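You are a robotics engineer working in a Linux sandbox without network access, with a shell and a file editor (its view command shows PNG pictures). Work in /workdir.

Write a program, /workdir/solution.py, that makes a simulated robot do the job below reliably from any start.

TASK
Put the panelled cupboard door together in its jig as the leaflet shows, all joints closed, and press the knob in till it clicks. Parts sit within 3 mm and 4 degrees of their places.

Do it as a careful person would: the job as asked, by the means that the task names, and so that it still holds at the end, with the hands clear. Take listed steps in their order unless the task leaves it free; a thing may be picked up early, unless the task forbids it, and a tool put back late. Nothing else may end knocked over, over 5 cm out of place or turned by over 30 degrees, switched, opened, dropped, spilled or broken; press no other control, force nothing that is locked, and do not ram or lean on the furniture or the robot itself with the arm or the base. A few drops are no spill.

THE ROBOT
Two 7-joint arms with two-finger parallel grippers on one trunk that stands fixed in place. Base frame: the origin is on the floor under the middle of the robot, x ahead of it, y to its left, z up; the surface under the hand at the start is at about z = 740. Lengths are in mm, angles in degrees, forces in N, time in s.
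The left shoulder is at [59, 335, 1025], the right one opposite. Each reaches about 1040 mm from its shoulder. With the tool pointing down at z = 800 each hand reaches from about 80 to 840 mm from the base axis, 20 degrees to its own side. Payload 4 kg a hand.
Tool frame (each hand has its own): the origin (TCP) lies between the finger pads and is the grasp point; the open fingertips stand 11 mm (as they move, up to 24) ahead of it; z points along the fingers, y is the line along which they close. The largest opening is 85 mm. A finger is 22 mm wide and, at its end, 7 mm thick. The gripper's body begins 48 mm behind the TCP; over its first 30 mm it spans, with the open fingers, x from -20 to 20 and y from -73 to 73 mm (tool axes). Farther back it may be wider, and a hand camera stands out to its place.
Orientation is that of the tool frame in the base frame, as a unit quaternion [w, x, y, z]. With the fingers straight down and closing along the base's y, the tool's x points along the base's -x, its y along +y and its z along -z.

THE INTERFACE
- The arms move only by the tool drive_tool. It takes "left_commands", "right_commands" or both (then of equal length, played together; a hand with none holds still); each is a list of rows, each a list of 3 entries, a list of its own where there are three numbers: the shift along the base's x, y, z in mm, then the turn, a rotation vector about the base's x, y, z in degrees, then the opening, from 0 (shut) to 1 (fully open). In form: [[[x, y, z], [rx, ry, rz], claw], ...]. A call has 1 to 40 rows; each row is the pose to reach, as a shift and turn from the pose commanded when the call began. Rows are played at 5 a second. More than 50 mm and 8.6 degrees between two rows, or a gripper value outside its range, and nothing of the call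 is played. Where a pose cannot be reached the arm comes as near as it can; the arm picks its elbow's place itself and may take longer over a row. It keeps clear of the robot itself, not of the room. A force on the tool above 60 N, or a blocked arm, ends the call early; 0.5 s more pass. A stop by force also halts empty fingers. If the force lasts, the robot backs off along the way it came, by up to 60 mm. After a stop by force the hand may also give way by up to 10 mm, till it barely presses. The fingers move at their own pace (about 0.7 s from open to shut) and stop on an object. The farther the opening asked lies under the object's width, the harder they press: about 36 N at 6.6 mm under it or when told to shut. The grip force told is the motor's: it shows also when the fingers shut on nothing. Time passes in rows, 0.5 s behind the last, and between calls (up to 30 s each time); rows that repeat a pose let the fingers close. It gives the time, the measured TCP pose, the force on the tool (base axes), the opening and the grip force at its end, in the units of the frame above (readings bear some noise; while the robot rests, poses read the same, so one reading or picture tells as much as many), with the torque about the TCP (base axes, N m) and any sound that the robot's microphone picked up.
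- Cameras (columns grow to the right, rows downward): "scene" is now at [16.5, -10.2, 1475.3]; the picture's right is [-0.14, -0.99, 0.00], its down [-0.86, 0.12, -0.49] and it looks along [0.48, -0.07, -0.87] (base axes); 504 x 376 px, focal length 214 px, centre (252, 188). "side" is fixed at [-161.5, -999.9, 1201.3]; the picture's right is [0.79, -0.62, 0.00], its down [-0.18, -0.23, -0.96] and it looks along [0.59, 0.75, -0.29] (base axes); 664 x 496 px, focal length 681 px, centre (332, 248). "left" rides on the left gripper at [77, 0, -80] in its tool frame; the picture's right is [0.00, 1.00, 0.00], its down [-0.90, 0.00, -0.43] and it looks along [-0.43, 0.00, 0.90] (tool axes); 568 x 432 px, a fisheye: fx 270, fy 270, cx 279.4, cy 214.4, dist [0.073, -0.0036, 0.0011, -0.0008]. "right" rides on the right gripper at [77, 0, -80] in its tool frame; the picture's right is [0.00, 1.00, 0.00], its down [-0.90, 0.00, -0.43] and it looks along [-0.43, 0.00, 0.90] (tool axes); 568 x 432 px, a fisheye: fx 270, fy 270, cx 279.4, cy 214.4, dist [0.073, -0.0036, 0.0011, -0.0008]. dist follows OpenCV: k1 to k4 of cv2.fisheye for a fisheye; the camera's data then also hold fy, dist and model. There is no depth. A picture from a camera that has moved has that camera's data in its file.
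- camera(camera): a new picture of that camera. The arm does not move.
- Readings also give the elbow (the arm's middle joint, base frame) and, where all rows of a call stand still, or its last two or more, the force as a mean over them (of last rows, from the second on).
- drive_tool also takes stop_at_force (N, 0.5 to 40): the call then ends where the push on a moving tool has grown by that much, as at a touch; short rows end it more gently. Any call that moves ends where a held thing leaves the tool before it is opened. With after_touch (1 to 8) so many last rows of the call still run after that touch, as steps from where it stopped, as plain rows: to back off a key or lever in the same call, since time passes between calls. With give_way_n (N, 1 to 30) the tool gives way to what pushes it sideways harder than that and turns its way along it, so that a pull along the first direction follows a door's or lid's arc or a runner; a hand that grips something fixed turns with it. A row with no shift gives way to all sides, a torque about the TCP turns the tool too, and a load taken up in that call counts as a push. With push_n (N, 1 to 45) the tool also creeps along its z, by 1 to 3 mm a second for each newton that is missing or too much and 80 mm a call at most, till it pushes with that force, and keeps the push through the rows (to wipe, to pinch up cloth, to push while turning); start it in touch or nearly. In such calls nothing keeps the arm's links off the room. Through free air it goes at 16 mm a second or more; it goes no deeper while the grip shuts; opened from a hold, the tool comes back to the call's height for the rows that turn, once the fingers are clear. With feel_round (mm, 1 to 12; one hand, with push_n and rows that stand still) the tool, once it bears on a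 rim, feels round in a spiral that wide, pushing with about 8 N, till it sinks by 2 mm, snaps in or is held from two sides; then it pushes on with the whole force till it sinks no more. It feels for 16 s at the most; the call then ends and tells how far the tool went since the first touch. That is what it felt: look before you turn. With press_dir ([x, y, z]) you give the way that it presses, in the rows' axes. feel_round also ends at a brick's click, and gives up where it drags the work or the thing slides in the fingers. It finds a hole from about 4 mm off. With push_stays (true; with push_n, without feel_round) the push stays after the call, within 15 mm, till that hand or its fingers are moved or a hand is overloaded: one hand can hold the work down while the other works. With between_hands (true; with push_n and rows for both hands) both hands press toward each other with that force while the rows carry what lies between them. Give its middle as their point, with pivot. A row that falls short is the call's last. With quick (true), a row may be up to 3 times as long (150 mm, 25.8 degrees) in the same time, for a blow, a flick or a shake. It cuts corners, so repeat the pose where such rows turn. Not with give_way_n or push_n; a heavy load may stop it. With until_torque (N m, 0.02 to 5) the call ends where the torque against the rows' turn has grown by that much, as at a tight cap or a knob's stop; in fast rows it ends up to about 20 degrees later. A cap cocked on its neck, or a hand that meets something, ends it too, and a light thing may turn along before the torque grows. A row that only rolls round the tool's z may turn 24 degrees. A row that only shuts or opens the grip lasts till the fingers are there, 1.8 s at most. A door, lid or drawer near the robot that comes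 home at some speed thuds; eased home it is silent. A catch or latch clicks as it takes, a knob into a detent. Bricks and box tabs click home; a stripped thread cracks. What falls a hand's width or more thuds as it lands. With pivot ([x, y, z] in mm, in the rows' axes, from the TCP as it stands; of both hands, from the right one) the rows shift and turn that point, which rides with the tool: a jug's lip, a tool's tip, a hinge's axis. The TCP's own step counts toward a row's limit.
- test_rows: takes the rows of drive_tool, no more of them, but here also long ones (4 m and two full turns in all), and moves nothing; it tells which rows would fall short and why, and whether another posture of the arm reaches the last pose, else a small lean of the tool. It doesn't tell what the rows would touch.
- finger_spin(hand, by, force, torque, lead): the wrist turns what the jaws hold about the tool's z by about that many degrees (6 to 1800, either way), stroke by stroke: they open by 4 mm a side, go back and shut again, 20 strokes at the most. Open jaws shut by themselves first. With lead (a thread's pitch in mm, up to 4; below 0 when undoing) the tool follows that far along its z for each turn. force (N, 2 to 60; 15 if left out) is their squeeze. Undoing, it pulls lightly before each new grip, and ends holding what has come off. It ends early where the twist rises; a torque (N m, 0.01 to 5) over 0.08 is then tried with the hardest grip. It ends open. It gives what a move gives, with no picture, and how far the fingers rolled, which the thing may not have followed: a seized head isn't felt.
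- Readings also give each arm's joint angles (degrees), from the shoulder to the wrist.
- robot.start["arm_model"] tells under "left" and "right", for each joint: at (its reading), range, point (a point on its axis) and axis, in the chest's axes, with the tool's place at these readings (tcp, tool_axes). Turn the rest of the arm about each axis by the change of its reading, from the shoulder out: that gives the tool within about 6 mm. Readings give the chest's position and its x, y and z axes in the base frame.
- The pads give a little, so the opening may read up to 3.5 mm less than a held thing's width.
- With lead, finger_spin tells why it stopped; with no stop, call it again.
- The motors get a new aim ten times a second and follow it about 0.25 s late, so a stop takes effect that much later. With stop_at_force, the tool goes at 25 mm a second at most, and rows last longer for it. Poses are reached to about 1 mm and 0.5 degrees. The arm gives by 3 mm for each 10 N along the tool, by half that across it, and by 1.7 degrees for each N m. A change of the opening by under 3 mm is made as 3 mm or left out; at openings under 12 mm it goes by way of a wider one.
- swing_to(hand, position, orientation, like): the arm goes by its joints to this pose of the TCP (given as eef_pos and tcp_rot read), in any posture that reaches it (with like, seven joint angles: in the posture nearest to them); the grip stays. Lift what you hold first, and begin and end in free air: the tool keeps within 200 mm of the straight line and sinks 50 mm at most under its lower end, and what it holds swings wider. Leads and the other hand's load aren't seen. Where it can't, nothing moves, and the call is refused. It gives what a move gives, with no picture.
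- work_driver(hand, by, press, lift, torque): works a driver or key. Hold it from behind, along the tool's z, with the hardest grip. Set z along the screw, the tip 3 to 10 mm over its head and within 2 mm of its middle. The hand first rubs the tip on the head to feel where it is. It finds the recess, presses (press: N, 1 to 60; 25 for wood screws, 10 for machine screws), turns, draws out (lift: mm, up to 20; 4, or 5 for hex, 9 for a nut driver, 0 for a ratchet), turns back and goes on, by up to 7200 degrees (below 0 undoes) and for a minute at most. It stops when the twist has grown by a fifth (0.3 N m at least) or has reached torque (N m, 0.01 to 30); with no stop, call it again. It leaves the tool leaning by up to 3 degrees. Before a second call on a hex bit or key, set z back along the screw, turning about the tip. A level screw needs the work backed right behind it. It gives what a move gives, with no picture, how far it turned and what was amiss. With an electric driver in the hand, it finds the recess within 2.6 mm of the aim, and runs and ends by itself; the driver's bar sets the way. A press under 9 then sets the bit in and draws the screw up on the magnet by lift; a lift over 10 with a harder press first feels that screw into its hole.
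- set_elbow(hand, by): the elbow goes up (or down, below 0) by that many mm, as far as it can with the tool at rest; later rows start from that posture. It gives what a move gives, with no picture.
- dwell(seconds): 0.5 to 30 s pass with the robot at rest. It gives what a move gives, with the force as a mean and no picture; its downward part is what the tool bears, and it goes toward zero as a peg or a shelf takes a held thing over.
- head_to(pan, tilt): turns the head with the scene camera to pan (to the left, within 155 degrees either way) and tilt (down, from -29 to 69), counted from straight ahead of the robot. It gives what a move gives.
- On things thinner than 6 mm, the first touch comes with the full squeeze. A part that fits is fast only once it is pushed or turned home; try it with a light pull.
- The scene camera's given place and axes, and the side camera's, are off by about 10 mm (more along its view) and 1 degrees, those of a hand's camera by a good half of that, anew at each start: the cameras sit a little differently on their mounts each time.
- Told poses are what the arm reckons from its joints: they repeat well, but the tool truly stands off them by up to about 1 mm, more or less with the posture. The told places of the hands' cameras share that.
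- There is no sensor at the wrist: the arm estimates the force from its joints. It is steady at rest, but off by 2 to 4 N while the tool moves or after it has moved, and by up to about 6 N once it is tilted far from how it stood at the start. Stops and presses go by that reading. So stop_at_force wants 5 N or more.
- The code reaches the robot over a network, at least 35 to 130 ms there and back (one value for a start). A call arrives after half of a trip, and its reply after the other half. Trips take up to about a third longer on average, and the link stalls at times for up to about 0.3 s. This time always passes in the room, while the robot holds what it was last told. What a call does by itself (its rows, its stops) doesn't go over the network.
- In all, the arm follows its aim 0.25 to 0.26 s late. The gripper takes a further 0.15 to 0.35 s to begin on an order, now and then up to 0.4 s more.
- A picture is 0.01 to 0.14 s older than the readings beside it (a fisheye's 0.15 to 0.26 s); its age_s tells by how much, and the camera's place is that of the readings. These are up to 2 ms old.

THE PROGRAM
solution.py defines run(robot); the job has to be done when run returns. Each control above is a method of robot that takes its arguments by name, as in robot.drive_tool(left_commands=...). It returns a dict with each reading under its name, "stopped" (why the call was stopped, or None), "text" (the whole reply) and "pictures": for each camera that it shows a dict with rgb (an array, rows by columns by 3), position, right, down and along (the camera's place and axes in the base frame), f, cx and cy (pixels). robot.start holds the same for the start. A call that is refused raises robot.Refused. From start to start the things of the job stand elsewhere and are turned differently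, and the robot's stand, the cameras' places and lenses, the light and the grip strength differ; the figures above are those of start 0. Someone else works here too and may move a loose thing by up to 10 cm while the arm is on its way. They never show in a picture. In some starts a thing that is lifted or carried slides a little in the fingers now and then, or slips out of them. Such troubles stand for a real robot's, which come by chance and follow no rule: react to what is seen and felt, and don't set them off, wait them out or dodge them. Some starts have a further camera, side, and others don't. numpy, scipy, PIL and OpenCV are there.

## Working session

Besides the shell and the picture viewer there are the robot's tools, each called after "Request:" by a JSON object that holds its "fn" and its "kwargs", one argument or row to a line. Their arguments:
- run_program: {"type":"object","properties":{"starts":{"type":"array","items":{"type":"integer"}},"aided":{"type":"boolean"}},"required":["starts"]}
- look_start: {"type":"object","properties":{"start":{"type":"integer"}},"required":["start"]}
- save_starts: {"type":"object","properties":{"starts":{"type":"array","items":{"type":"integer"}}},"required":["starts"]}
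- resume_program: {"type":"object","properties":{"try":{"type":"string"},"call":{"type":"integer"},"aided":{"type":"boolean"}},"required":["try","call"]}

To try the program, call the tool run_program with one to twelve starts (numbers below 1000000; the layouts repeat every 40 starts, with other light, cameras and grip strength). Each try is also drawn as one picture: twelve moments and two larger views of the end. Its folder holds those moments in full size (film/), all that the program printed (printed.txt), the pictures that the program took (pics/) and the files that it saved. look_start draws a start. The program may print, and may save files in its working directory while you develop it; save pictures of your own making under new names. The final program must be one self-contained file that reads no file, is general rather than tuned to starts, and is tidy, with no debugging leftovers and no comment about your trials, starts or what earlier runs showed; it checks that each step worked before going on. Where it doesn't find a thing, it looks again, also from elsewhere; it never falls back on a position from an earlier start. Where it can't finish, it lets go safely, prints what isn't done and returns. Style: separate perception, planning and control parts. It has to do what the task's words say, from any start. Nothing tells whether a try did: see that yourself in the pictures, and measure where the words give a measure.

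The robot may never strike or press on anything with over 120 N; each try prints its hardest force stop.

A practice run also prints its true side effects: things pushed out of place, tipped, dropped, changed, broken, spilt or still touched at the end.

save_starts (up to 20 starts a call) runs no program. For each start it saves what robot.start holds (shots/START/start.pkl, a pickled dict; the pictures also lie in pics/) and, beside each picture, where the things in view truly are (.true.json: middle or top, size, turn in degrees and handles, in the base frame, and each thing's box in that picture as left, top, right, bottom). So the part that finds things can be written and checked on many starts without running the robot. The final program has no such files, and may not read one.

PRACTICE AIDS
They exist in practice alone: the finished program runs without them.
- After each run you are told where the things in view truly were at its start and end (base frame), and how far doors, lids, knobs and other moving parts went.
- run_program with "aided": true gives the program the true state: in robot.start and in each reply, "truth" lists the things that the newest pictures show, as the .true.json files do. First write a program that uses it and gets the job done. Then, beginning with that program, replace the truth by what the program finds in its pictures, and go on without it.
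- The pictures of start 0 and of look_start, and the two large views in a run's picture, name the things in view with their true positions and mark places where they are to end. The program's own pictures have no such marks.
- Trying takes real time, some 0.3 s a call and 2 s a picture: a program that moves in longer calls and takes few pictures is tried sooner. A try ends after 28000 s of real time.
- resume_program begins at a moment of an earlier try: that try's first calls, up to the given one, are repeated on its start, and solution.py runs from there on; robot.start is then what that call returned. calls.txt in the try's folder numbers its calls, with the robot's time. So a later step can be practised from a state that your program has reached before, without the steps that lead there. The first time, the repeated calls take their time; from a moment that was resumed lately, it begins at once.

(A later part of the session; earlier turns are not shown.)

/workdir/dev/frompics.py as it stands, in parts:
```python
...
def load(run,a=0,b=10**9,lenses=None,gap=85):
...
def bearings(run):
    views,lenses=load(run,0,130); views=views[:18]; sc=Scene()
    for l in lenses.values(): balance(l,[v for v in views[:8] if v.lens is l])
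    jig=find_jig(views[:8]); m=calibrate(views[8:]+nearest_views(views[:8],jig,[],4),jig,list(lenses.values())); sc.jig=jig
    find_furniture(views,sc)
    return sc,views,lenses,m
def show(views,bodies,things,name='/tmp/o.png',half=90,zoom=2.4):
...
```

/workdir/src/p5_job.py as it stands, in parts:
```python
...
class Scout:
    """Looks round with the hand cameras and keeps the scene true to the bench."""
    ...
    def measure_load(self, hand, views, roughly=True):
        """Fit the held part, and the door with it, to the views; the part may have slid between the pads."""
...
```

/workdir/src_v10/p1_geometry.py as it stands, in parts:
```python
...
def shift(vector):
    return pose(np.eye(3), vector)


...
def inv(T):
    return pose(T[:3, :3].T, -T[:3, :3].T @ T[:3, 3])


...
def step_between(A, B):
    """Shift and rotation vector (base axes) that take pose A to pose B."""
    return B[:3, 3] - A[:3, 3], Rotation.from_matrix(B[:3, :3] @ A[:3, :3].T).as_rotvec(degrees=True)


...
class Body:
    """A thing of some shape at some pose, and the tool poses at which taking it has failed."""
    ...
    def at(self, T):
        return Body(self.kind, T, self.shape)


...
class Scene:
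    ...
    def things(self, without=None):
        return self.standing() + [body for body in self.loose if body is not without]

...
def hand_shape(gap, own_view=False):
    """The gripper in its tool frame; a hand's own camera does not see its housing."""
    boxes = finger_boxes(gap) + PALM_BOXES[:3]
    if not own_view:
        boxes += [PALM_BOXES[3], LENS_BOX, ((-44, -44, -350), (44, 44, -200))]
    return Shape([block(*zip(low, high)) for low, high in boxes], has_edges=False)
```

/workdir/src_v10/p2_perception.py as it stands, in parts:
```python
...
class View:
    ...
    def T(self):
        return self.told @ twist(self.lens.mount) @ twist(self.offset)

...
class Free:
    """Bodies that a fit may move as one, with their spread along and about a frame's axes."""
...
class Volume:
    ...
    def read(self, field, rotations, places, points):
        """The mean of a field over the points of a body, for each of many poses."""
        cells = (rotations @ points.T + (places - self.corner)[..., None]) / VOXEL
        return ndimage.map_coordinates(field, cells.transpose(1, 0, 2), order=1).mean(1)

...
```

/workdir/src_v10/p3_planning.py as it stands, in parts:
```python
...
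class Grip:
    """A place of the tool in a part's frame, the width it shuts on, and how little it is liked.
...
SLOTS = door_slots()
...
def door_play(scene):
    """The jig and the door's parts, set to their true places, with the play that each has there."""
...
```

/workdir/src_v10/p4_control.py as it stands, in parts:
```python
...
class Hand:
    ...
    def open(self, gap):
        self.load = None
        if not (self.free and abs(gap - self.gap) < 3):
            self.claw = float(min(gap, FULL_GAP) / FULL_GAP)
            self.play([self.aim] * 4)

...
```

View /workdir/runs/038_start259/film.png

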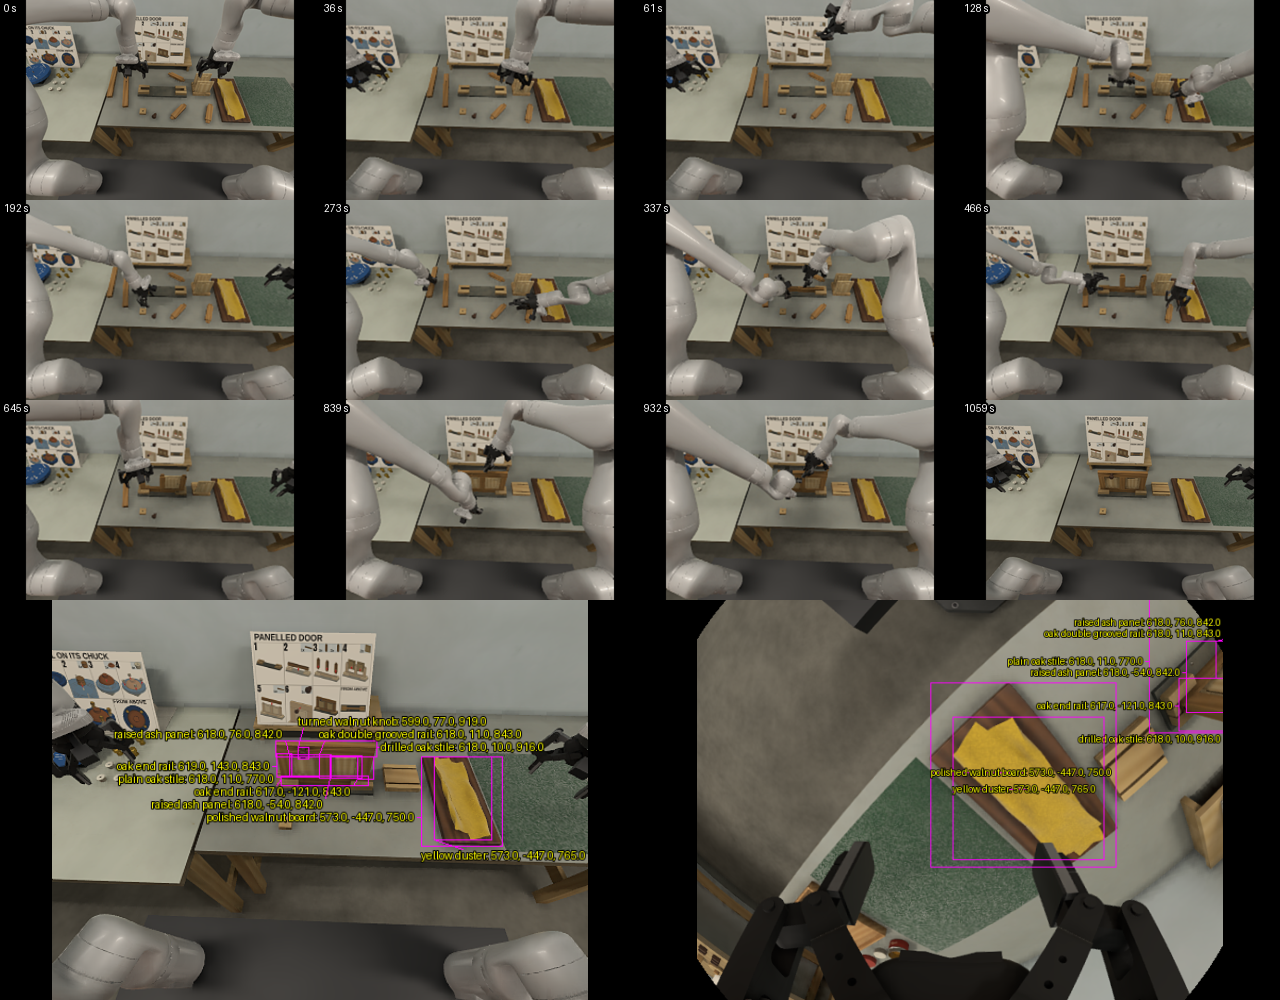

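Request:
{"fn": "run_program", "kwargs": {
  "starts": [282,283,286,288,289,292,295,298,301,304,307,310]
}}

```text
start 282: the program ran to its end; ended at 948 s after 594 calls; force stops 0; side effects: none; picture: runs/039_start282/film.png
truly, at the start (base frame, mm): plain oak stile middle [677.0, 223.0, 750.0], turned -5.0 degrees; drilled oak stile middle [598.0, 146.0, 750.0], turned -2.0 degrees; oak end rail middle [450.0, -142.0, 750.0], turned 95.0 degrees; oak end rail middle [442.0, -427.0, 750.0], turned -91.0 degrees; oak double grooved rail middle [497.0, -324.0, 750.0], turned 55.0 degrees; raised ash panel middle [613.0, -365.0, 808.0], turned -90.0 degrees; raised ash panel middle [683.0, -365.0, 808.0], turned -90.0 degrees; turned walnut knob middle [397.0, -43.0, 751.0], turned 121.0 degrees; yellow duster middle [573.0, -547.0, 765.0], its own corners [[450.0, -604.0, 761.0], [402.0, -538.0, 761.0], [698.0, -487.0, 774.0], [745.0, -559.0, 761.0]], 37% lying open; polished walnut board middle [573.0, -547.0, 750.0], turned -90.0 degrees
truly, at the end (base frame, mm): plain oak stile middle [618.0, -90.0, 770.0], turned -90.0 degrees; drilled oak stile middle [618.0, -90.0, 916.0], turned 90.0 degrees; oak end rail middle [618.0, -222.0, 843.0], turned 90.0 degrees; oak end rail middle [618.0, 42.0, 843.0], turned -90.0 degrees; oak double grooved rail middle [618.0, -90.0, 843.0], turned -90.0 degrees; raised ash panel middle [618.0, -24.0, 842.0], turned -90.0 degrees; raised ash panel middle [618.0, -155.0, 842.0], turned -90.0 degrees; turned walnut knob middle [599.0, -24.0, 919.0], turned 90.0 degrees; yellow duster middle [573.0, -547.0, 765.0], its own corners [[450.0, -604.0, 761.0], [402.0, -538.0, 761.0], [698.0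, -487.0, 774.0], [745.0, -559.0, 761.0]], 37% lying open; polished walnut board middle [573.0, -547.0, 750.0], turned -90.0 degrees
The door is together and its knob is in.

start 283: the program ran to its end; ended at 907 s after 550 calls; force stops 0; side effects: none; picture: runs/039_start283/film.png
truly, at the start (base frame, mm): plain oak stile middle [547.0, 347.0, 750.0], turned 158.0 degrees; drilled oak stile middle [498.0, 214.0, 750.0], turned -171.0 degrees; oak end rail middle [474.0, -95.0, 750.0], turned -172.0 degrees; oak end rail middle [436.0, -336.0, 750.0], turned -96.0 degrees; oak double grooved rail middle [381.0, -200.0, 750.0], turned -11.0 degrees; raised ash panel middle [563.0, -315.0, 808.0], turned -90.0 degrees; raised ash panel middle [633.0, -315.0, 808.0], turned -90.0 degrees; turned walnut knob middle [366.0, -14.0, 751.0], turned -158.0 degrees; leaflet middle [875.0, 14.0, 953.0], turned -90.0 degrees; yellow duster middle [523.0, -497.0, 765.0], its own corners [[400.0, -554.0, 761.0], [352.0, -488.0, 761.0], [648.0, -437.0, 774.0], [695.0, -509.0, 761.0]], 37% lying open
truly, at the end (base frame, mm): plain oak stile middle [568.0, -39.0, 770.0], turned 90.0 degrees; drilled oak stile middle [568.0, -40.0, 916.0], turned 90.0 degrees; oak end rail middle [568.0, -172.0, 843.0], turned 90.0 degrees; oak end rail middle [569.0, 92.0, 843.0], turned -90.0 degrees; oak double grooved rail middle [568.0, -40.0, 843.0], turned -90.0 degrees; raised ash panel middle [568.0, 26.0, 842.0], turned -90.0 degrees; raised ash panel middle [568.0, -106.0, 842.0], turned -91.0 degrees; turned walnut knob middle [549.0, 26.0, 919.0], turned -90.0 degrees; yellow duster middle [523.0, -497.0, 765.0], its own corners [[400.0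, -554.0, 761.0], [352.0, -488.0, 761.0], [648.0, -437.0, 774.0], [695.0, -509.0, 761.0]], 37% lying open; polished walnut board middle [523.0, -497.0, 750.0], turned -90.0 degrees
The door is together and its knob is in.

start 286: the program ran to its end; ended at 883 s after 547 calls; force stops 0; side effects: none; picture: runs/039_start286/film.png
truly, at the start (base frame, mm): plain oak stile middle [569.0, 285.0, 750.0], turned -1.0 degrees; drilled oak stile middle [575.0, 198.0, 750.0], turned 176.0 degrees; oak end rail middle [828.0, -105.0, 750.0], turned -176.0 degrees; oak end rail middle [518.0, -240.0, 750.0], turned 7.0 degrees; oak double grooved rail middle [497.0, -70.0, 750.0], turned 174.0 degrees; raised ash panel middle [663.0, -315.0, 808.0], turned -90.0 degrees; raised ash panel middle [733.0, -315.0, 808.0], turned -90.0 degrees; turned walnut knob middle [582.0, -68.0, 751.0], turned -67.0 degrees; yellow duster middle [623.0, -497.0, 765.0], its own corners [[500.0, -554.0, 761.0], [452.0, -488.0, 761.0], [748.0, -437.0, 774.0], [795.0, -509.0, 761.0]], 37% lying open; polished walnut board middle [623.0, -497.0, 750.0], turned -90.0 degrees
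truly, at the end (base frame, mm): plain oak stile middle [668.0, -39.0, 770.0], turned 90.0 degrees; drilled oak stile middle [669.0, -39.0, 916.0], turned 90.0 degrees; oak end rail middle [669.0, 93.0, 843.0], turned -90.0 degrees; oak end rail middle [669.0, -171.0, 843.0], turned 90.0 degrees; oak double grooved rail middle [669.0, -39.0, 843.0], turned -90.0 degrees; raised ash panel middle [669.0, 26.0, 842.0], turned -90.0 degrees; raised ash panel middle [669.0, -105.0, 842.0], turned -90.0 degrees; turned walnut knob middle [650.0, 27.0, 919.0], turned -90.0 degrees; yellow duster middle [623.0, -497.0, 765.0], its own corners [[500.0, -554.0, 761.0], [452.0, -488.0, 761.0], [748.0, -437.0, 774.0], [795.0, -509.0, 761.0]], 37% lying open; polished walnut board middle [623.0, -497.0, 750.0], turned -90.0 degrees
The door is together and its knob is in.

start 288: the program ran to its end; ended at 1820 s after 1056 calls; force stops 0; side effects: none; picture: runs/039_start288/film.png
truly, at the start (base frame, mm): plain oak stile middle [640.0, 387.0, 750.0], turned -11.0 degrees; drilled oak stile middle [587.0, 280.0, 750.0], turned -3.0 degrees; oak end rail middle [815.0, 88.0, 750.0], turned 5.0 degrees; oak end rail middle [533.0, -222.0, 750.0], turned 106.0 degrees; oak double grooved rail middle [505.0, 49.0, 750.0], turned 167.0 degrees; raised ash panel middle [663.0, -215.0, 808.0], turned -90.0 degrees; raised ash panel middle [733.0, -215.0, 808.0], turned -90.0 degrees; turned walnut knob middle [594.0, -72.0, 751.0], turned -170.0 degrees; yellow duster middle [623.0, -397.0, 765.0], its own corners [[500.0, -454.0, 761.0], [452.0, -389.0, 761.0], [748.0, -337.0, 774.0], [795.0, -409.0, 761.0]], 37% lying open; polished walnut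 board middle [623.0, -397.0, 750.0], turned -90.0 degrees
truly, at the end (base frame, mm): plain oak stile middle [668.0, 60.0, 770.0], turned 90.0 degrees; drilled oak stile middle [668.0, 60.0, 916.0], turned 90.0 degrees; oak end rail middle [668.0, 192.0, 843.0], turned -90.0 degrees; oak end rail middle [668.0, -73.0, 843.0], turned 90.0 degrees; oak double grooved rail middle [668.0, 59.0, 843.0], turned 90.0 degrees; raised ash panel middle [668.0, 125.0, 842.0], turned -89.0 degrees; raised ash panel middle [668.0, -7.0, 842.0], turned -89.0 degrees; turned walnut knob middle [649.0, 126.0, 919.0], turned -90.0 degrees; yellow duster middle [623.0, -397.0, 765.0], its own corners [[500.0, -454.0, 761.0], [452.0, -389.0, 761.0], [748.0, -337.0, 774.0], [795.0, -409.0, 761.0]], 37% lying open; polished walnut board middle [623.0, -397.0, 750.0], turned -90.0 degrees
Looking again, since the bottom stile does not go in.
Looking again, since the plain stile is not where it should be.
Looking again, since the end rail slipped out of the left hand.
Looking again, since the panel slipped out of the left hand.
The door is together and its knob is in.

start 289: the program ran to its end; ended at 1204 s after 701 calls; force stops 0; side effects: none; picture: runs/039_start289/film.png
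truly, at the start (base frame, mm): plain oak stile middle [634.0, 310.0, 750.0], turned 21.0 degrees; drilled oak stile middle [596.0, 196.0, 750.0], turned -179.0 degrees; oak end rail middle [446.0, -278.0, 750.0], turned -118.0 degrees; oak end rail middle [472.0, -115.0, 750.0], turned 40.0 degrees; oak double grooved rail middle [796.0, -145.0, 750.0], turned 21.0 degrees; raised ash panel middle [613.0, -315.0, 808.0], turned -90.0 degrees; raised ash panel middle [683.0, -315.0, 808.0], turned -90.0 degrees; turned walnut knob middle [677.0, -2.0, 751.0], turned 31.0 degrees; yellow duster middle [573.0, -497.0, 765.0], its own corners [[450.0, -554.0, 761.0], [402.0, -488.0, 761.0], [698.0, -437.0, 774.0], [745.0, -509.0, 761.0]], 37% lying open; polished walnut board middle [573.0, -497.0, 750.0], turned -90.0 degrees
truly, at the end (base frame, mm): plain oak stile middle [618.0, -40.0, 770.0], turned -90.0 degrees; drilled oak stile middle [618.0, -40.0, 916.0], turned 90.0 degrees; oak end rail middle [618.0, 92.0, 843.0], turned -90.0 degrees; oak end rail middle [618.0, -172.0, 843.0], turned 90.0 degrees; oak double grooved rail middle [618.0, -40.0, 843.0], turned 90.0 degrees; raised ash panel middle [618.0, 27.0, 842.0], turned 90.0 degrees; raised ash panel middle [618.0, -106.0, 842.0], turned -90.0 degrees; turned walnut knob middle [599.0, 26.0, 919.0], turned -90.0 degrees; yellow duster middle [573.0, -497.0, 765.0], its own corners [[450.0, -554.0, 761.0], [402.0, -488.0, 761.0], [698.0, -437.0, 774.0], [745.0, -509.0, 761.0]], 37% lying open; polished walnut board middle [573.0, -497.0, 750.0], turned -90.0 degrees
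Looking again, since the drilled stile slipped out of the left hand.
The door is together and its knob is in.

start 292: the program ran to its end; ended at 961 s after 585 calls; force stops 0; side effects: none; picture: runs/039_start292/film.png
truly, at the start (base frame, mm): plain oak stile middle [523.0, 378.0, 750.0], turned -9.0 degrees; drilled oak stile middle [538.0, 239.0, 750.0], turned -24.0 degrees; oak end rail middle [377.0, -32.0, 750.0], turned 146.0 degrees; oak end rail middle [433.0, -301.0, 750.0], turned -91.0 degrees; oak double grooved rail middle [425.0, -188.0, 750.0], turned -104.0 degrees; raised ash panel middle [563.0, -265.0, 808.0], turned -90.0 degrees; raised ash panel middle [633.0, -265.0, 808.0], turned -90.0 degrees; turned walnut knob middle [713.0, -10.0, 751.0], turned 114.0 degrees; yellow duster middle [523.0, -447.0, 765.0], its own corners [[400.0, -504.0, 761.0], [352.0, -438.0, 761.0], [648.0, -387.0, 774.0], [695.0, -459.0, 761.0]], 37% lying open; polished walnut board middle [523.0, -447.0, 750.0], turned -90.0 degrees
truly, at the end (base frame, mm): plain oak stile middle [568.0, 10.0, 770.0], turned 90.0 degrees; drilled oak stile middle [568.0, 11.0, 916.0], turned 90.0 degrees; oak end rail middle [569.0, -122.0, 843.0], turned 90.0 degrees; oak end rail middle [568.0, 143.0, 843.0], turned -90.0 degrees; oak double grooved rail middle [568.0, 11.0, 843.0], turned -90.0 degrees; raised ash panel middle [568.0, 77.0, 842.0], turned 91.0 degrees; raised ash panel middle [568.0, -55.0, 842.0], turned -90.0 degrees; turned walnut knob middle [549.0, 77.0, 919.0], turned -90.0 degrees; yellow duster middle [523.0, -447.0, 765.0], its own corners [[400.0, -504.0, 761.0], [352.0, -438.0, 761.0], [648.0, -387.0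, 774.0], [695.0, -459.0, 761.0]], 37% lying open; polished walnut board middle [523.0, -447.0, 750.0], turned -90.0 degrees
Looking again, since the stile is not where it should be.
The door is together and its knob is in.

start 295: the program ran to its end; ended at 906 s after 567 calls; force stops 0; side effects: none; picture: runs/039_start295/film.png
truly, at the start (base frame, mm): plain oak stile middle [608.0, 372.0, 750.0], turned 16.0 degrees; drilled oak stile middle [577.0, 256.0, 750.0], turned -9.0 degrees; oak end rail middle [551.0, -65.0, 750.0], turned 175.0 degrees; oak end rail middle [526.0, -294.0, 750.0], turned -72.0 degrees; oak double grooved rail middle [468.0, -100.0, 750.0], turned -177.0 degrees; raised ash panel middle [663.0, -265.0, 808.0], turned -90.0 degrees; raised ash panel middle [733.0, -265.0, 808.0], turned -90.0 degrees; turned walnut knob middle [605.0, 66.0, 751.0], turned -136.0 degrees; yellow duster middle [623.0, -447.0, 765.0], its own corners [[500.0, -504.0, 761.0], [452.0, -439.0, 761.0], [748.0, -387.0, 774.0], [795.0, -459.0, 761.0]], 37% lying open; polished walnut board middle [623.0, -447.0, 750.0], turned -90.0 degrees
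truly, at the end (base frame, mm): plain oak stile middle [668.0, 10.0, 770.0], turned 90.0 degrees; drilled oak stile middle [668.0, 10.0, 916.0], turned 90.0 degrees; oak end rail middle [668.0, 142.0, 843.0], turned -89.0 degrees; oak end rail middle [668.0, -122.0, 843.0], turned 90.0 degrees; oak double grooved rail middle [668.0, 10.0, 843.0], turned -89.0 degrees; raised ash panel middle [668.0, 76.0, 842.0], turned -90.0 degrees; raised ash panel middle [668.0, -56.0, 842.0], turned -90.0 degrees; turned walnut knob middle [649.0, 76.0, 919.0], turned -90.0 degrees; yellow duster middle [623.0, -447.0, 765.0], its own corners [[500.0, -504.0, 761.0], [452.0, -439.0, 761.0], [748.0, -387.0, 774.0], [795.0, -459.0, 761.0]], 37% lying open; polished walnut board middle [623.0, -447.0, 750.0], turned -90.0 degrees
The door is together and its knob is in.

start 298: the program ran to its end; ended at 868 s after 557 calls; force stops 0; side effects: none; picture: runs/039_start298/film.png
truly, at the start (base frame, mm): plain oak stile middle [499.0, 324.0, 750.0], turned 6.0 degrees; drilled oak stile middle [582.0, 242.0, 750.0], turned 174.0 degrees; oak end rail middle [419.0, -74.0, 750.0], turned 52.0 degrees; oak end rail middle [410.0, -298.0, 750.0], turned -102.0 degrees; oak double grooved rail middle [427.0, -222.0, 750.0], turned -84.0 degrees; raised ash panel middle [563.0, -265.0, 808.0], turned -90.0 degrees; raised ash panel middle [633.0, -265.0, 808.0], turned -90.0 degrees; turned walnut knob middle [509.0, 76.0, 751.0], turned -103.0 degrees; yellow duster middle [523.0, -447.0, 765.0], its own corners [[400.0, -504.0, 761.0], [352.0, -438.0, 761.0], [648.0, -387.0, 774.0], [695.0, -459.0, 761.0]], 37% lying open; polished walnut board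 middle [523.0, -447.0, 750.0], turned -90.0 degrees; leaflet middle [880.0, 40.0, 953.0], turned -90.0 degrees
truly, at the end (base frame, mm): plain oak stile middle [568.0, 10.0, 770.0], turned 90.0 degrees; drilled oak stile middle [568.0, 10.0, 916.0], turned 90.0 degrees; oak end rail middle [568.0, -122.0, 843.0], turned 90.0 degrees; oak end rail middle [568.0, 142.0, 843.0], turned -90.0 degrees; oak double grooved rail middle [568.0, 10.0, 843.0], turned -90.0 degrees; raised ash panel middle [568.0, 77.0, 842.0], turned 90.0 degrees; raised ash panel middle [568.0, -56.0, 842.0], turned -90.0 degrees; turned walnut knob middle [549.0, 76.0, 919.0], turned 90.0 degrees; yellow duster middle [523.0, -447.0, 765.0], its own corners [[400.0, -504.0, 761.0], [352.0, -438.0, 761.0], [648.0, -387.0, 774.0], [695.0, -459.0, 761.0]], 37% lying open; polished walnut board middle [523.0, -447.0, 750.0], turned -90.0 degrees
The door is together and its knob is in.

start 301: the program ran to its end; ended at 952 s after 588 calls; force stops 0; side effects: none; picture: runs/039_start301/film.png
truly, at the start (base frame, mm): plain oak stile middle [516.0, 397.0, 750.0], turned -21.0 degrees; drilled oak stile middle [736.0, 221.0, 750.0], turned -3.0 degrees; oak end rail middle [524.0, 63.0, 750.0], turned -97.0 degrees; oak end rail middle [514.0, -92.0, 750.0], turned -46.0 degrees; oak double grooved rail middle [756.0, 46.0, 750.0], turned 177.0 degrees; raised ash panel middle [663.0, -265.0, 808.0], turned -90.0 degrees; raised ash panel middle [733.0, -265.0, 808.0], turned -90.0 degrees; turned walnut knob middle [522.0, 166.0, 751.0], turned 122.0 degrees
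truly, at the end (base frame, mm): plain oak stile middle [668.0, 10.0, 770.0], turned -90.0 degrees; drilled oak stile middle [668.0, 10.0, 916.0], turned 90.0 degrees; oak end rail middle [668.0, -122.0, 843.0], turned 89.0 degrees; oak end rail middle [669.0, 142.0, 843.0], turned -90.0 degrees; oak double grooved rail middle [668.0, 10.0, 843.0], turned -91.0 degrees; raised ash panel middle [668.0, 76.0, 842.0], turned -91.0 degrees; raised ash panel middle [668.0, -56.0, 842.0], turned -91.0 degrees; turned walnut knob middle [649.0, 76.0, 919.0], turned -90.0 degrees; yellow duster middle [623.0, -447.0, 765.0], its own corners [[500.0, -504.0, 761.0], [452.0, -439.0, 761.0], [748.0, -387.0, 774.0], [795.0, -459.0, 761.0]], 37% lying open; polished walnut board middle [623.0, -447.0, 750.0], turned -90.0 degrees
The door is together and its knob is in.

start 304: the program ran to its end; ended at 1442 s after 883 calls; force stops 0; side effects: none; picture: runs/039_start304/film.png
truly, at the start (base frame, mm): plain oak stile middle [500.0, 340.0, 750.0], turned 4.0 degrees; drilled oak stile middle [608.0, 253.0, 750.0], turned 177.0 degrees; oak end rail middle [428.0, -165.0, 750.0], turned -66.0 degrees; oak end rail middle [431.0, -287.0, 750.0], turned -117.0 degrees; oak double grooved rail middle [358.0, 21.0, 750.0], turned 174.0 degrees; raised ash panel middle [563.0, -265.0, 808.0], turned -90.0 degrees; raised ash panel middle [633.0, -265.0, 808.0], turned -90.0 degrees; turned walnut knob middle [493.0, 161.0, 751.0], turned 175.0 degrees; leaflet middle [883.0, 51.0, 953.0], turned -90.0 degrees; yellow duster middle [523.0, -447.0, 765.0], its own corners [[400.0, -504.0, 761.0], [352.0, -438.0, 761.0], [648.0, -387.0, 774.0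], [695.0, -459.0, 761.0]], 37% lying open; polished walnut board middle [523.0, -447.0, 750.0], turned -90.0 degrees
truly, at the end (base frame, mm): plain oak stile middle [568.0, 10.0, 770.0], turned 90.0 degrees; drilled oak stile middle [568.0, 10.0, 916.0], turned 90.0 degrees; oak end rail middle [569.0, 142.0, 843.0], turned -90.0 degrees; oak end rail middle [568.0, -122.0, 843.0], turned 90.0 degrees; oak double grooved rail middle [568.0, 10.0, 843.0], turned 90.0 degrees; raised ash panel middle [568.0, 75.0, 842.0], turned 90.0 degrees; raised ash panel middle [568.0, -57.0, 842.0], turned -90.0 degrees; turned walnut knob middle [549.0, 76.0, 919.0], turned 90.0 degrees; yellow duster middle [523.0, -447.0, 765.0], its own corners [[400.0, -504.0, 761.0], [352.0, -438.0, 761.0], [648.0, -387.0, 774.0], [695.0, -459.0, 761.0]], 37% lying open; polished walnut board middle [523.0, -447.0, 750.0], turned -90.0 degrees
Looking again, since the end rail is not where it should be.
Looking again, since the end rail slipped out of the left hand.
Looking again, since the knob slipped out of the right hand.
The door is together and its knob is in.

start 307: the program ran to its end; ended at 1094 s after 650 calls; force stops 0; side effects: none; picture: runs/039_start307/film.png
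truly, at the start (base frame, mm): plain oak stile middle [553.0, 287.0, 750.0], turned -137.0 degrees; drilled oak stile middle [564.0, 128.0, 750.0], turned -177.0 degrees; oak end rail middle [825.0, -362.0, 750.0], turned 175.0 degrees; oak end rail middle [505.0, -342.0, 750.0], turned 43.0 degrees; oak double grooved rail middle [522.0, -198.0, 750.0], turned 122.0 degrees; raised ash panel middle [663.0, -365.0, 808.0], turned -90.0 degrees; raised ash panel middle [733.0, -365.0, 808.0], turned -90.0 degrees; turned walnut knob middle [724.0, -95.0, 755.0], turned 62.0 degrees; yellow duster middle [623.0, -547.0, 765.0], its own corners [[500.0, -604.0, 761.0], [452.0, -538.0, 761.0], [748.0, -487.0, 774.0], [795.0, -559.0, 761.0]], 37% lying open; polished walnut board middle [623.0, -547.0, 750.0], turned -90.0 degrees
truly, at the end (base frame, mm): plain oak stile middle [668.0, -89.0, 770.0], turned -90.0 degrees; drilled oak stile middle [669.0, -89.0, 916.0], turned 90.0 degrees; oak end rail middle [669.0, 43.0, 843.0], turned -90.0 degrees; oak end rail middle [669.0, -221.0, 843.0], turned 90.0 degrees; oak double grooved rail middle [669.0, -89.0, 843.0], turned -90.0 degrees; raised ash panel middle [668.0, -24.0, 842.0], turned -90.0 degrees; raised ash panel middle [669.0, -155.0, 842.0], turned 90.0 degrees; turned walnut knob middle [649.0, -23.0, 919.0], turned -90.0 degrees; yellow duster middle [623.0, -547.0, 765.0], its own corners [[500.0, -604.0, 761.0], [452.0, -538.0, 761.0], [748.0, -487.0, 774.0], [795.0, -559.0, 761.0]], 37% lying open; polished walnut board middle [623.0, -547.0, 750.0], turned -90.0 degrees
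The door is together and its knob is in.

start 310: the program ran to its end; ended at 1236 s after 739 calls; force stops 0; side effects: none; picture: runs/039_start310/film.png
truly, at the start (base frame, mm): plain oak stile middle [569.0, 338.0, 750.0], turned 157.0 degrees; drilled oak stile middle [535.0, 209.0, 750.0], turned 2.0 degrees; oak end rail middle [474.0, -40.0, 750.0], turned -154.0 degrees; oak end rail middle [477.0, -372.0, 750.0], turned -95.0 degrees; oak double grooved rail middle [471.0, -247.0, 750.0], turned 166.0 degrees; raised ash panel middle [613.0, -315.0, 808.0], turned -90.0 degrees; raised ash panel middle [683.0, -315.0, 808.0], turned -90.0 degrees; turned walnut knob middle [392.0, 102.0, 751.0], turned 92.0 degrees; yellow duster middle [573.0, -497.0, 765.0], its own corners [[450.0, -554.0, 761.0], [402.0, -488.0, 761.0], [698.0, -437.0, 774.0], [745.0, -509.0, 761.0]], 37% lying open; polished walnut board middle [573.0, -497.0, 750.0], turned -90.0 degrees
truly, at the end (base frame, mm): plain oak stile middle [618.0, -40.0, 770.0], turned 90.0 degrees; drilled oak stile middle [618.0, -40.0, 916.0], turned 90.0 degrees; oak end rail middle [618.0, 93.0, 843.0], turned -90.0 degrees; oak end rail middle [618.0, -171.0, 843.0], turned 90.0 degrees; oak double grooved rail middle [618.0, -39.0, 843.0], turned -90.0 degrees; raised ash panel middle [618.0, 27.0, 842.0], turned 90.0 degrees; raised ash panel middle [618.0, -106.0, 842.0], turned -90.0 degrees; turned walnut knob middle [599.0, 26.0, 919.0], turned -90.0 degrees; yellow duster middle [573.0, -497.0, 765.0], its own corners [[450.0, -554.0, 761.0], [402.0, -488.0, 761.0], [698.0, -437.0, 774.0], [745.0, -509.0, 761.0]], 37% lying open; polished walnut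 board middle [573.0, -497.0, 750.0], turned -90.0 degrees
Looking again, since the end rail slipped out of the right hand.
Looking again, since the panel slipped out of the right hand.
The door is together and its knob is in.
```

```bash
cd /workdir; awk '$4=="camera"{printf "%s ", $1}' runs/039_start288/calls.txt | cut -c1-500; echo; cat /tmp/pv.py; sed -n '95,215p' runs/039_start288/calls.txt | awk '{printf "%s:%s ", $1, substr($4,1,5)}'
```

```text
4 7 10 13 17 20 23 26 29 32 38 43 46 52 58 63 66 71 78 82 89 95 100 105 113 119 125 138 147 148 158 162 165 166 174 175 178 179 187 188 191 192 199 200 208 209 212 213 220 221 224 225 232 233 248 261 264 267 270 274 277 280 283 288 294 297 300 303 307 310 313 316 321 336 341 344 345 352 353 367 382 387 398 407 410 411 419 420 430 447 455 458 459 467 468 481 504 507 510 513 518 521 524 527 532 538 545 552 558 575 583 591 604 613 616 617 625 626 637 647 655 658 659 666 667 682 695 698 701 704 709 

import sys,glob,json,cv2,numpy as np
run,a,b=sys.argv[1],int(sys.argv[2]),int(sys.argv[3]); step=int(sys.argv[4]) if len(sys.argv)>4 else 1
L=[l.split() for l in open(f'/workdir/runs/{run}/calls.txt')]
cams=[int(l[0]) for l in L if l[3]=='camera']
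files=sorted(f for f in glob.glob(f'/workdir/runs/{run}/pics/*.png') if not f.split('/')[-1].startswith('000_'))
files.sort(key=lambda f:int(f.split('/')[-1].split('_')[0]))
print(len(cams),len(files),files[:2])
ims=[]
for n,f in [(n,f) for n,f in zip(cams,files) if a<=n<=b][::step]:
    im=cv2.resize(cv2.imread(f),(426,324)); j=json.load(open(f[:-3]+'json'))
    cv2.putText(im,'%d %s'%(n,f.split('_')[-1][0]),(5,20),0,0.7,(0,0,255),2); ims.append(im); print(n,f.split('/')[-1],j['position'],j['along'])
while len(ims)%4: ims.append(np.zeros_like(ims[0]))
cv2.imwrite('/tmp/o.png',np.vstack([np.hstack(ims[i:i+4]) for i in range(0,len(ims),4)]))
95:camer 96:swing 97:swing 98:swing 99:dwell 100:camer 101:swing 102:test_ 103:drive 104:dwell 105:camer 106:test_ 107:drive 108:swing 109:swing 110:test_ 111:drive 112:dwell 113:camer 114:swing 115:swing 116:swing 117:swing 118:dwell 119:camer 120:drive 121:swing 122:swing 123:test_ 124:dwell 125:camer 126:drive 127:drive 128:drive 129:drive 130:drive 131:test_ 132:drive 133:swing 134:swing 135:swing 136:swing 137:dwell 138:camer 139:drive 140:swing 141:swing 142:swing 143:swing 144:test_ 145:drive 146:dwell 147:camer 148:camer 149:drive 150:drive 151:drive 152:drive 153:drive 154:swing 155:test_ 156:drive 157:dwell 158:camer 159:drive 160:swing 161:dwell 162:camer 163:drive 164:dwell 165:camer 166:camer 167:drive 168:drive 169:drive 170:drive 171:drive 172:drive 173:dwell 174:camer 175:camer 176:drive 177:dwell 178:camer 179:camer 180:drive 181:drive 182:drive 183:drive 184:drive 185:drive 186:dwell 187:camer 188:camer 189:drive 190:dwell 191:camer 192:camer 193:drive 194:drive 195:drive 196:drive 197:drive 198:dwell 199:camer 200:camer 201:drive 202:drive 203:drive 204:drive 205:drive 206:drive 207:dwell 208:camer 209:camer 210:drive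 211:dwell 212:camer 213:camer 214:drive 215:drive 
```

```bash
cd /workdir; python /tmp/pv.py 039_start288 158 192 >/dev/null
```

```text
(no output)
```

View /tmp/o.png

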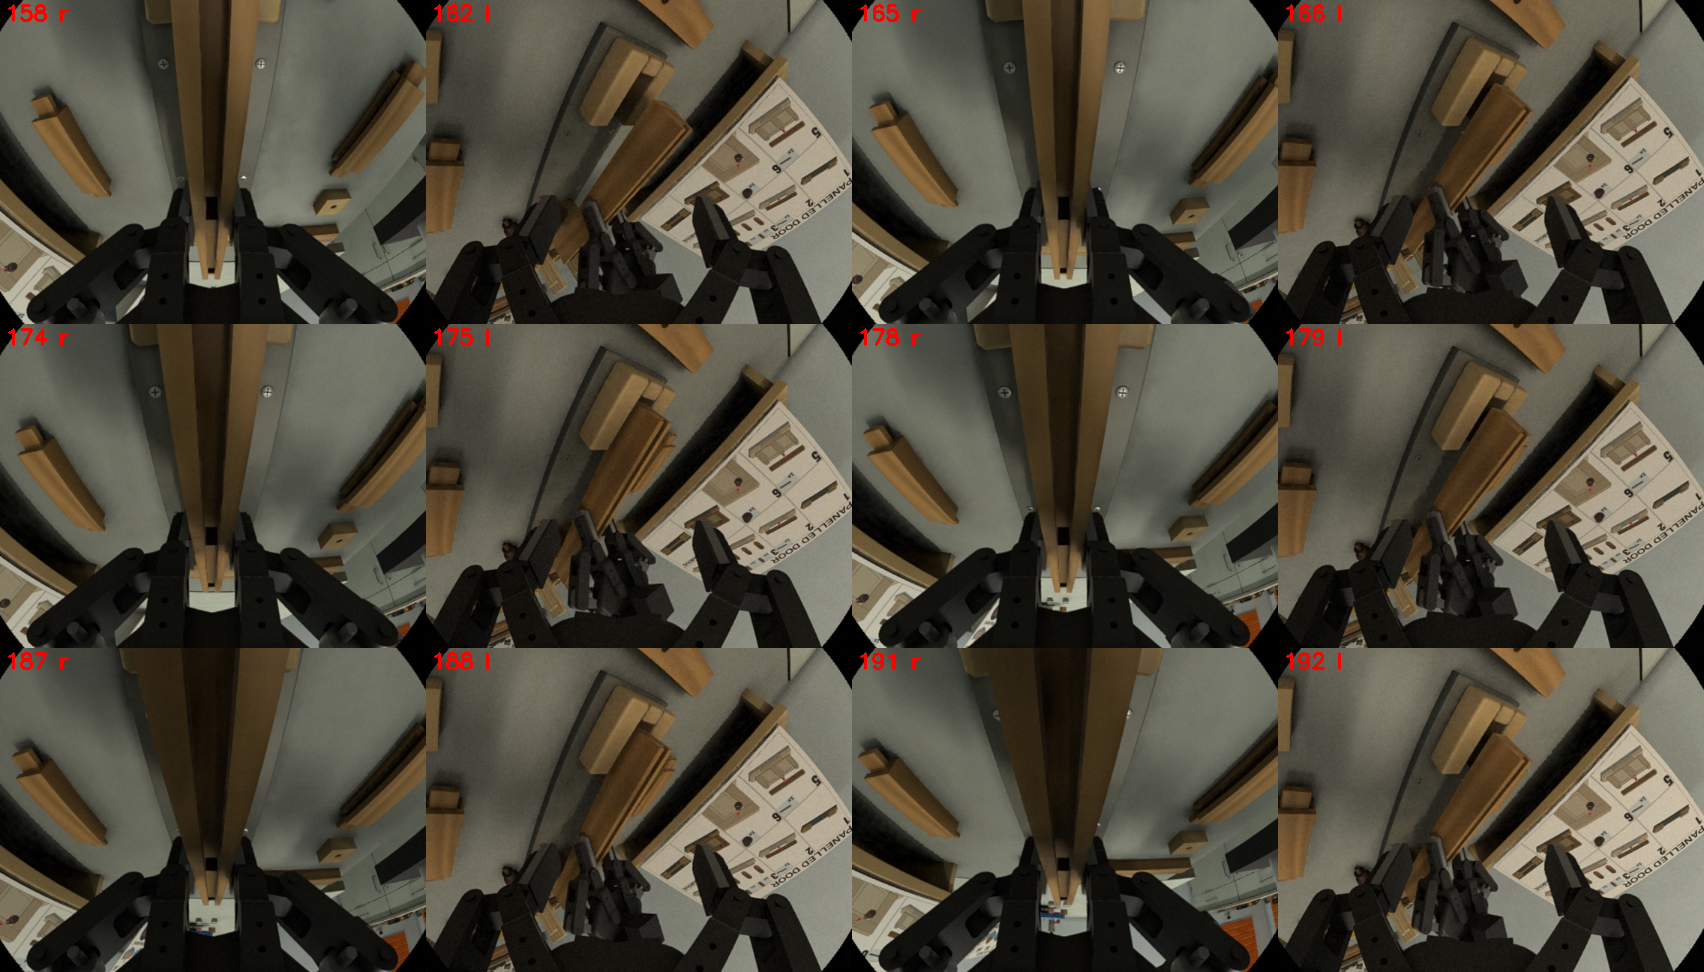

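```bash
cd /workdir; cat /tmp/f2.py; for n in 158 165 174 178 187 191 199; do python /tmp/pv.py 039_start288 $n $n | tail -1; done; python /tmp/pv.py 039_start288 119 148 > /dev/null
```

```text
import sys
exec(open('/workdir/dev/frompics.py').read())
run=sys.argv[1]; pairs=eval(sys.argv[2]); name=sys.argv[3]
sc,views,lenses,m=bearings(run); print(m,sc.jig.position,[l.mount for l in lenses.values()])
for n in ['bottom stile']+STAGES[1]+sys.argv[4:]: sc.door[n]=Body(SLOTS[n].kind,sc.jig.T@SLOTS[n].T)
slot=SLOTS[name]; goal=sc.jig.T@slot.T
part=Body('panel',shift(Z*(slot.travel+HOVER))@goal); sc.loose=[part]
held=None; out=[]
for a,b in pairs:
    r,=load(run,a,a,lenses,14)[0]; l,=load(run,b,b,lenses,85)[0]
    r.hands,l.hands=r.hands+[Body('hand',l.hands[0].T,hand_shape(85))],l.hands+[Body('hand',r.hands[0].T,hand_shape(14))]
    tool=r.hands[0].T
    if held is None: held=inv(tool)@part.T
    part.T=tool@held
    class H: pass
    h=H(); h.load,h.T,h.held=part,tool,held; h.grip=Grip(None,14,0)
    s=Scout(None,sc,None); fr=[]
    f0=fit
    def fit(v,f,*a,**k): fr[:]=f; return f0(v,f,*a,**k)
    try: s.measure_load(h,[r,l])
    except Trouble as e: print(e)
    fit=f0; held=h.held
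    st=seat(slot,sc.jig,sc.door)
    print(a,'panel-seat',*step_between(st,part.T),'foot',apply(part.T,(0,-60,0))-apply(st,(0,-60,0)),'match %.2f'%fr[0].match,[round(f.match,2) for f in fr[1:]],'cam',r.offset,l.offset)
    print('     seat-nominal',*step_between(goal,st),[ (apply(sc.door[n].T,(63*np.sign(sc.door[n].T[2,0]),0,0))-apply(sc.jig.T@SLOTS[n].T,(63*np.sign(sc.door[n].T[2,0]),0,0)))[:2] for n in STAGES[1]])
    if len(out)<3:
        show([r,l],[part]+list(sc.door.values()),sc.things(),'/tmp/o%d.png'%len(out),half=130,zoom=2.4); out.append(cv2.imread('/tmp/o%d.png'%len(out))[:,:1248])
cv2.imwrite('/tmp/o.png',np.vstack(out[:2]))
158 189_right.png [668.9, -41.5, 880.9] [-0.0014, 0.7081, -0.7061]
165 197_right.png [669.3, -38.1, 863.5] [-0.0017, 0.7082, -0.706]
174 206_right.png [667.8, -38.1, 861.2] [0.0018, 0.7129, -0.7012]
178 210_right.png [668.1, -45.3, 851.6] [0.0018, 0.7717, -0.6361]
187 220_right.png [666.8, -46.3, 851.1] [0.0084, 0.7827, -0.6224]
191 224_right.png [666.8, -51.2, 840.1] [0.0088, 0.8376, -0.5461]
199 233_right.png [667.8, -51.2, 838.4] [0.0126, 0.8427, -0.5383]
```

View /tmp/o.png

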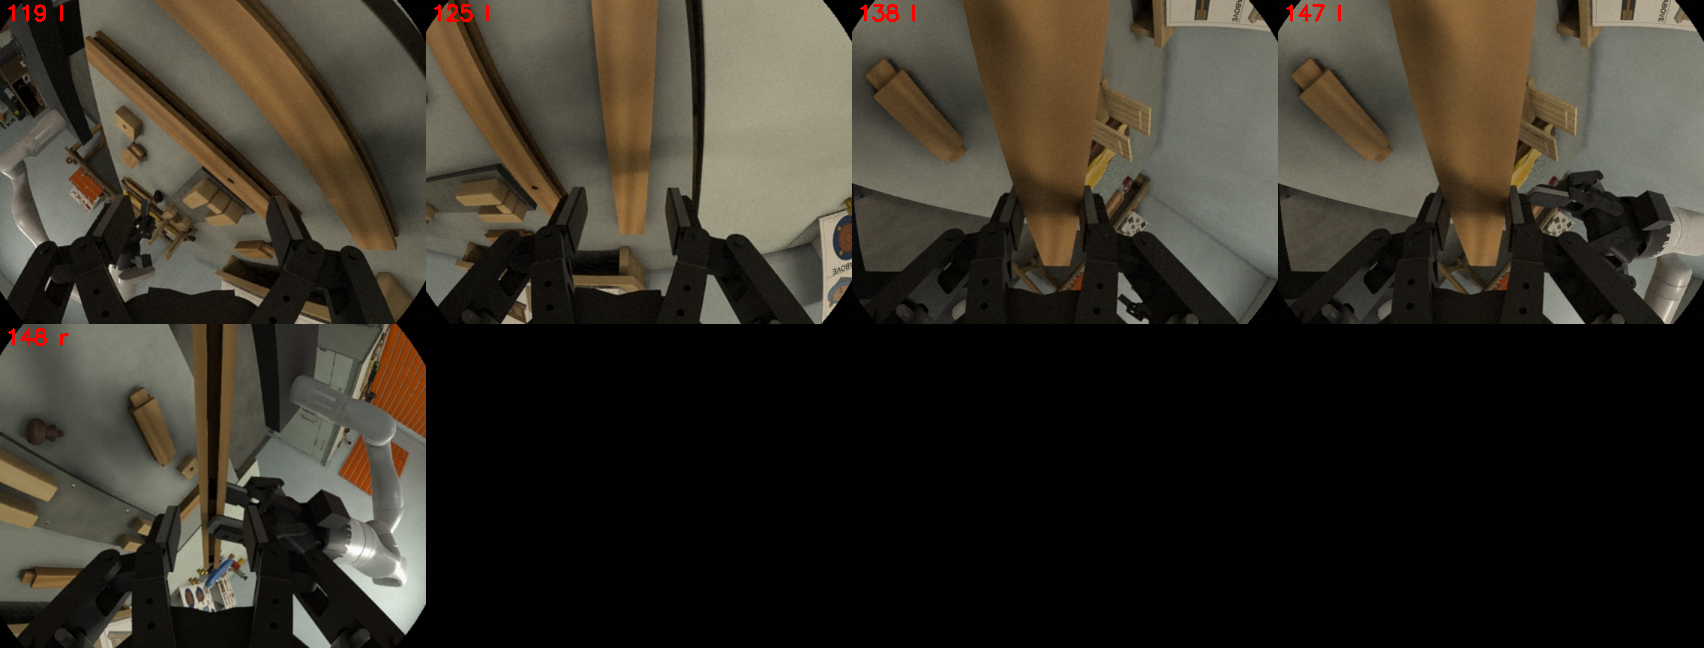

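```bash
cd /workdir; cat > /tmp/f4.py <<'E'
import sys
exec(open('/workdir/dev/frompics.py').read())
run='039_start288'
sc,views,lenses,m=bearings(run); print(m,sc.jig.position,[l.mount for l in lenses.values()])
slot=SLOTS['bottom stile']; goal=sc.jig.T@slot.T
part=Body(slot.kind,shift(Z*(slot.travel+24))@goal); sc.loose=[part]
held=None; out=[]
for a,b,rough in [(158,162,True),(165,166,False),(174,175,True),(178,179,False)]:
    r,=load(run,a,a,lenses,20)[0]; l,=load(run,b,b,lenses,85)[0]
    r.hands,l.hands=r.hands+[Body('hand',l.hands[0].T,hand_shape(85))],l.hands+[Body('hand',r.hands[0].T,hand_shape(20))]
    tool=r.hands[0].T
    if held is None: held=inv(tool)@part.T
    part.T=tool@held
    class H: pass
    h=H(); h.load,h.T,h.held=part,tool,held; h.grip=Grip(None,20,0)
    s=Scout(None,sc,None); fr=[]
    f0=fit
    def fit(v,f,*a,**k): fr[:]=f; return f0(v,f,*a,**k)
    try: s.measure_load(h,[r,l],rough)
    except Trouble as e: print(e)
    fit=f0; held=h.held
    print(a,'part-seat',*step_between(goal,part.T),'match %.2f %.2f'%(fr[0].match,fr[0].proof),fr[0].error,'cam',r.offset,l.offset)
    if len(out)<2:
        show([r,l],[part,sc.jig],sc.things(),'/tmp/o%d.png'%len(out),half=170,zoom=2.0); out.append(cv2.imread('/tmp/o%d.png'%len(out))[:,:1360])
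    T0=part.T.copy(); res=[]
    for d in range(-24,25,4):
        tw=part.at(shift(Y*d)@T0); f=Free(tw,(1.5,0.6,1,0.4,0.5,0.4),tool); o=[v.offset.copy() for v in (r,l)]
        f0([r,l],[f]+door_play(sc),sc.things(part)); res.append('%+.1f:%.2f/%.2f'%((tw.position-goal[:3,3])[1],f.match,f.proof)); r.offset,l.offset=o
    print('   ',*res)
cv2.imwrite('/tmp/o.png',np.vstack(out[:2]))
E
python /tmp/f4.py
```

```text
0.897381065779031 [668.39  61.73 740.  ] [array([ 8.37, -0.56, -4.92, -0.42, -0.08,  0.04]), array([-0.76,  3.18, -6.23, -0.24, -0.34, -0.1 ])]
158 part-seat [-0.   -2.82 48.58] [-0.14  0.07 -0.16] match 0.86 0.88 [0.23 0.16 0.16 0.29 0.08 0.13] cam [ 0.32  0.32  1.   -0.05  0.   -0.05] [-1.43 -0.51 -1.9   0.02 -0.18 -0.24]
    -27.5:0.81/0.79 -21.5:0.80/0.78 -18.5:0.81/0.78 -15.2:0.80/0.78 -9.6:0.83/0.82 -7.0:0.82/0.80 -2.9:0.87/0.89 +1.2:0.81/0.78 +5.2:0.80/0.79 +8.9:0.77/0.75 +13.1:0.77/0.74 +15.9:0.76/0.74 +20.3:0.77/0.75
165 part-seat [ 0.44  0.07 30.89] [-1.13  0.09  0.02] match 0.52 0.60 [0.41 0.16 0.22 0.27 0.1  0.14] cam [ 0.04  0.9   1.03 -0.02  0.09 -0.05] [-3.09  1.37  0.59 -0.29 -0.41 -0.31]
    -22.6:0.53/0.60 -20.4:0.51/0.57 -16.9:0.48/0.54 -9.8:0.54/0.61 -7.4:0.55/0.63 -3.7:0.58/0.68 -0.2:0.54/0.61 +4.9:0.81/0.79 +7.7:0.79/0.76 +12.3:0.76/0.73 +18.9:0.77/0.74 +19.4:0.77/0.75 +22.9:0.74/0.71
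174 part-seat [-0.53  2.23 30.33] [-5.31  0.03 -0.07] match 0.95 0.93 [0.22 0.16 0.15 0.29 0.07 0.15] cam [ 0.31  0.12  0.54 -0.01 -0.   -0.04] [-1.35 -1.   -1.06  0.21 -0.21 -0.18]
    -21.0:0.49/0.58 -16.5:0.92/0.89 -13.5:0.91/0.87 -8.8:0.90/0.87 -6.0:0.92/0.88 -1.6:0.91/0.87 +2.2:0.95/0.94 +6.2:0.90/0.85 +10.3:0.88/0.83 +13.8:0.90/0.83 +17.4:0.89/0.81 +23.7:0.85/0.80 +27.8:0.59/0.63
178 part-seat [-0.46 -0.23 29.83] [-0.55  0.16  0.01] match 0.87 0.88 [0.21 0.15 0.15 0.23 0.08 0.13] cam [ 0.31  0.71  0.9  -0.06  0.04 -0.07] [-1.43 -0.82 -1.07  0.16 -0.21 -0.2 ]
    -23.7:0.80/0.77 -20.5:0.81/0.79 -15.6:0.83/0.80 -12.2:0.82/0.80 -6.6:0.86/0.85 -4.5:0.84/0.84 -0.3:0.90/0.91 +3.3:0.81/0.79 +8.8:0.78/0.76 +9.5:0.79/0.78 +15.8:0.75/0.72 +19.7:0.73/0.71 +23.7:0.76/0.75
```

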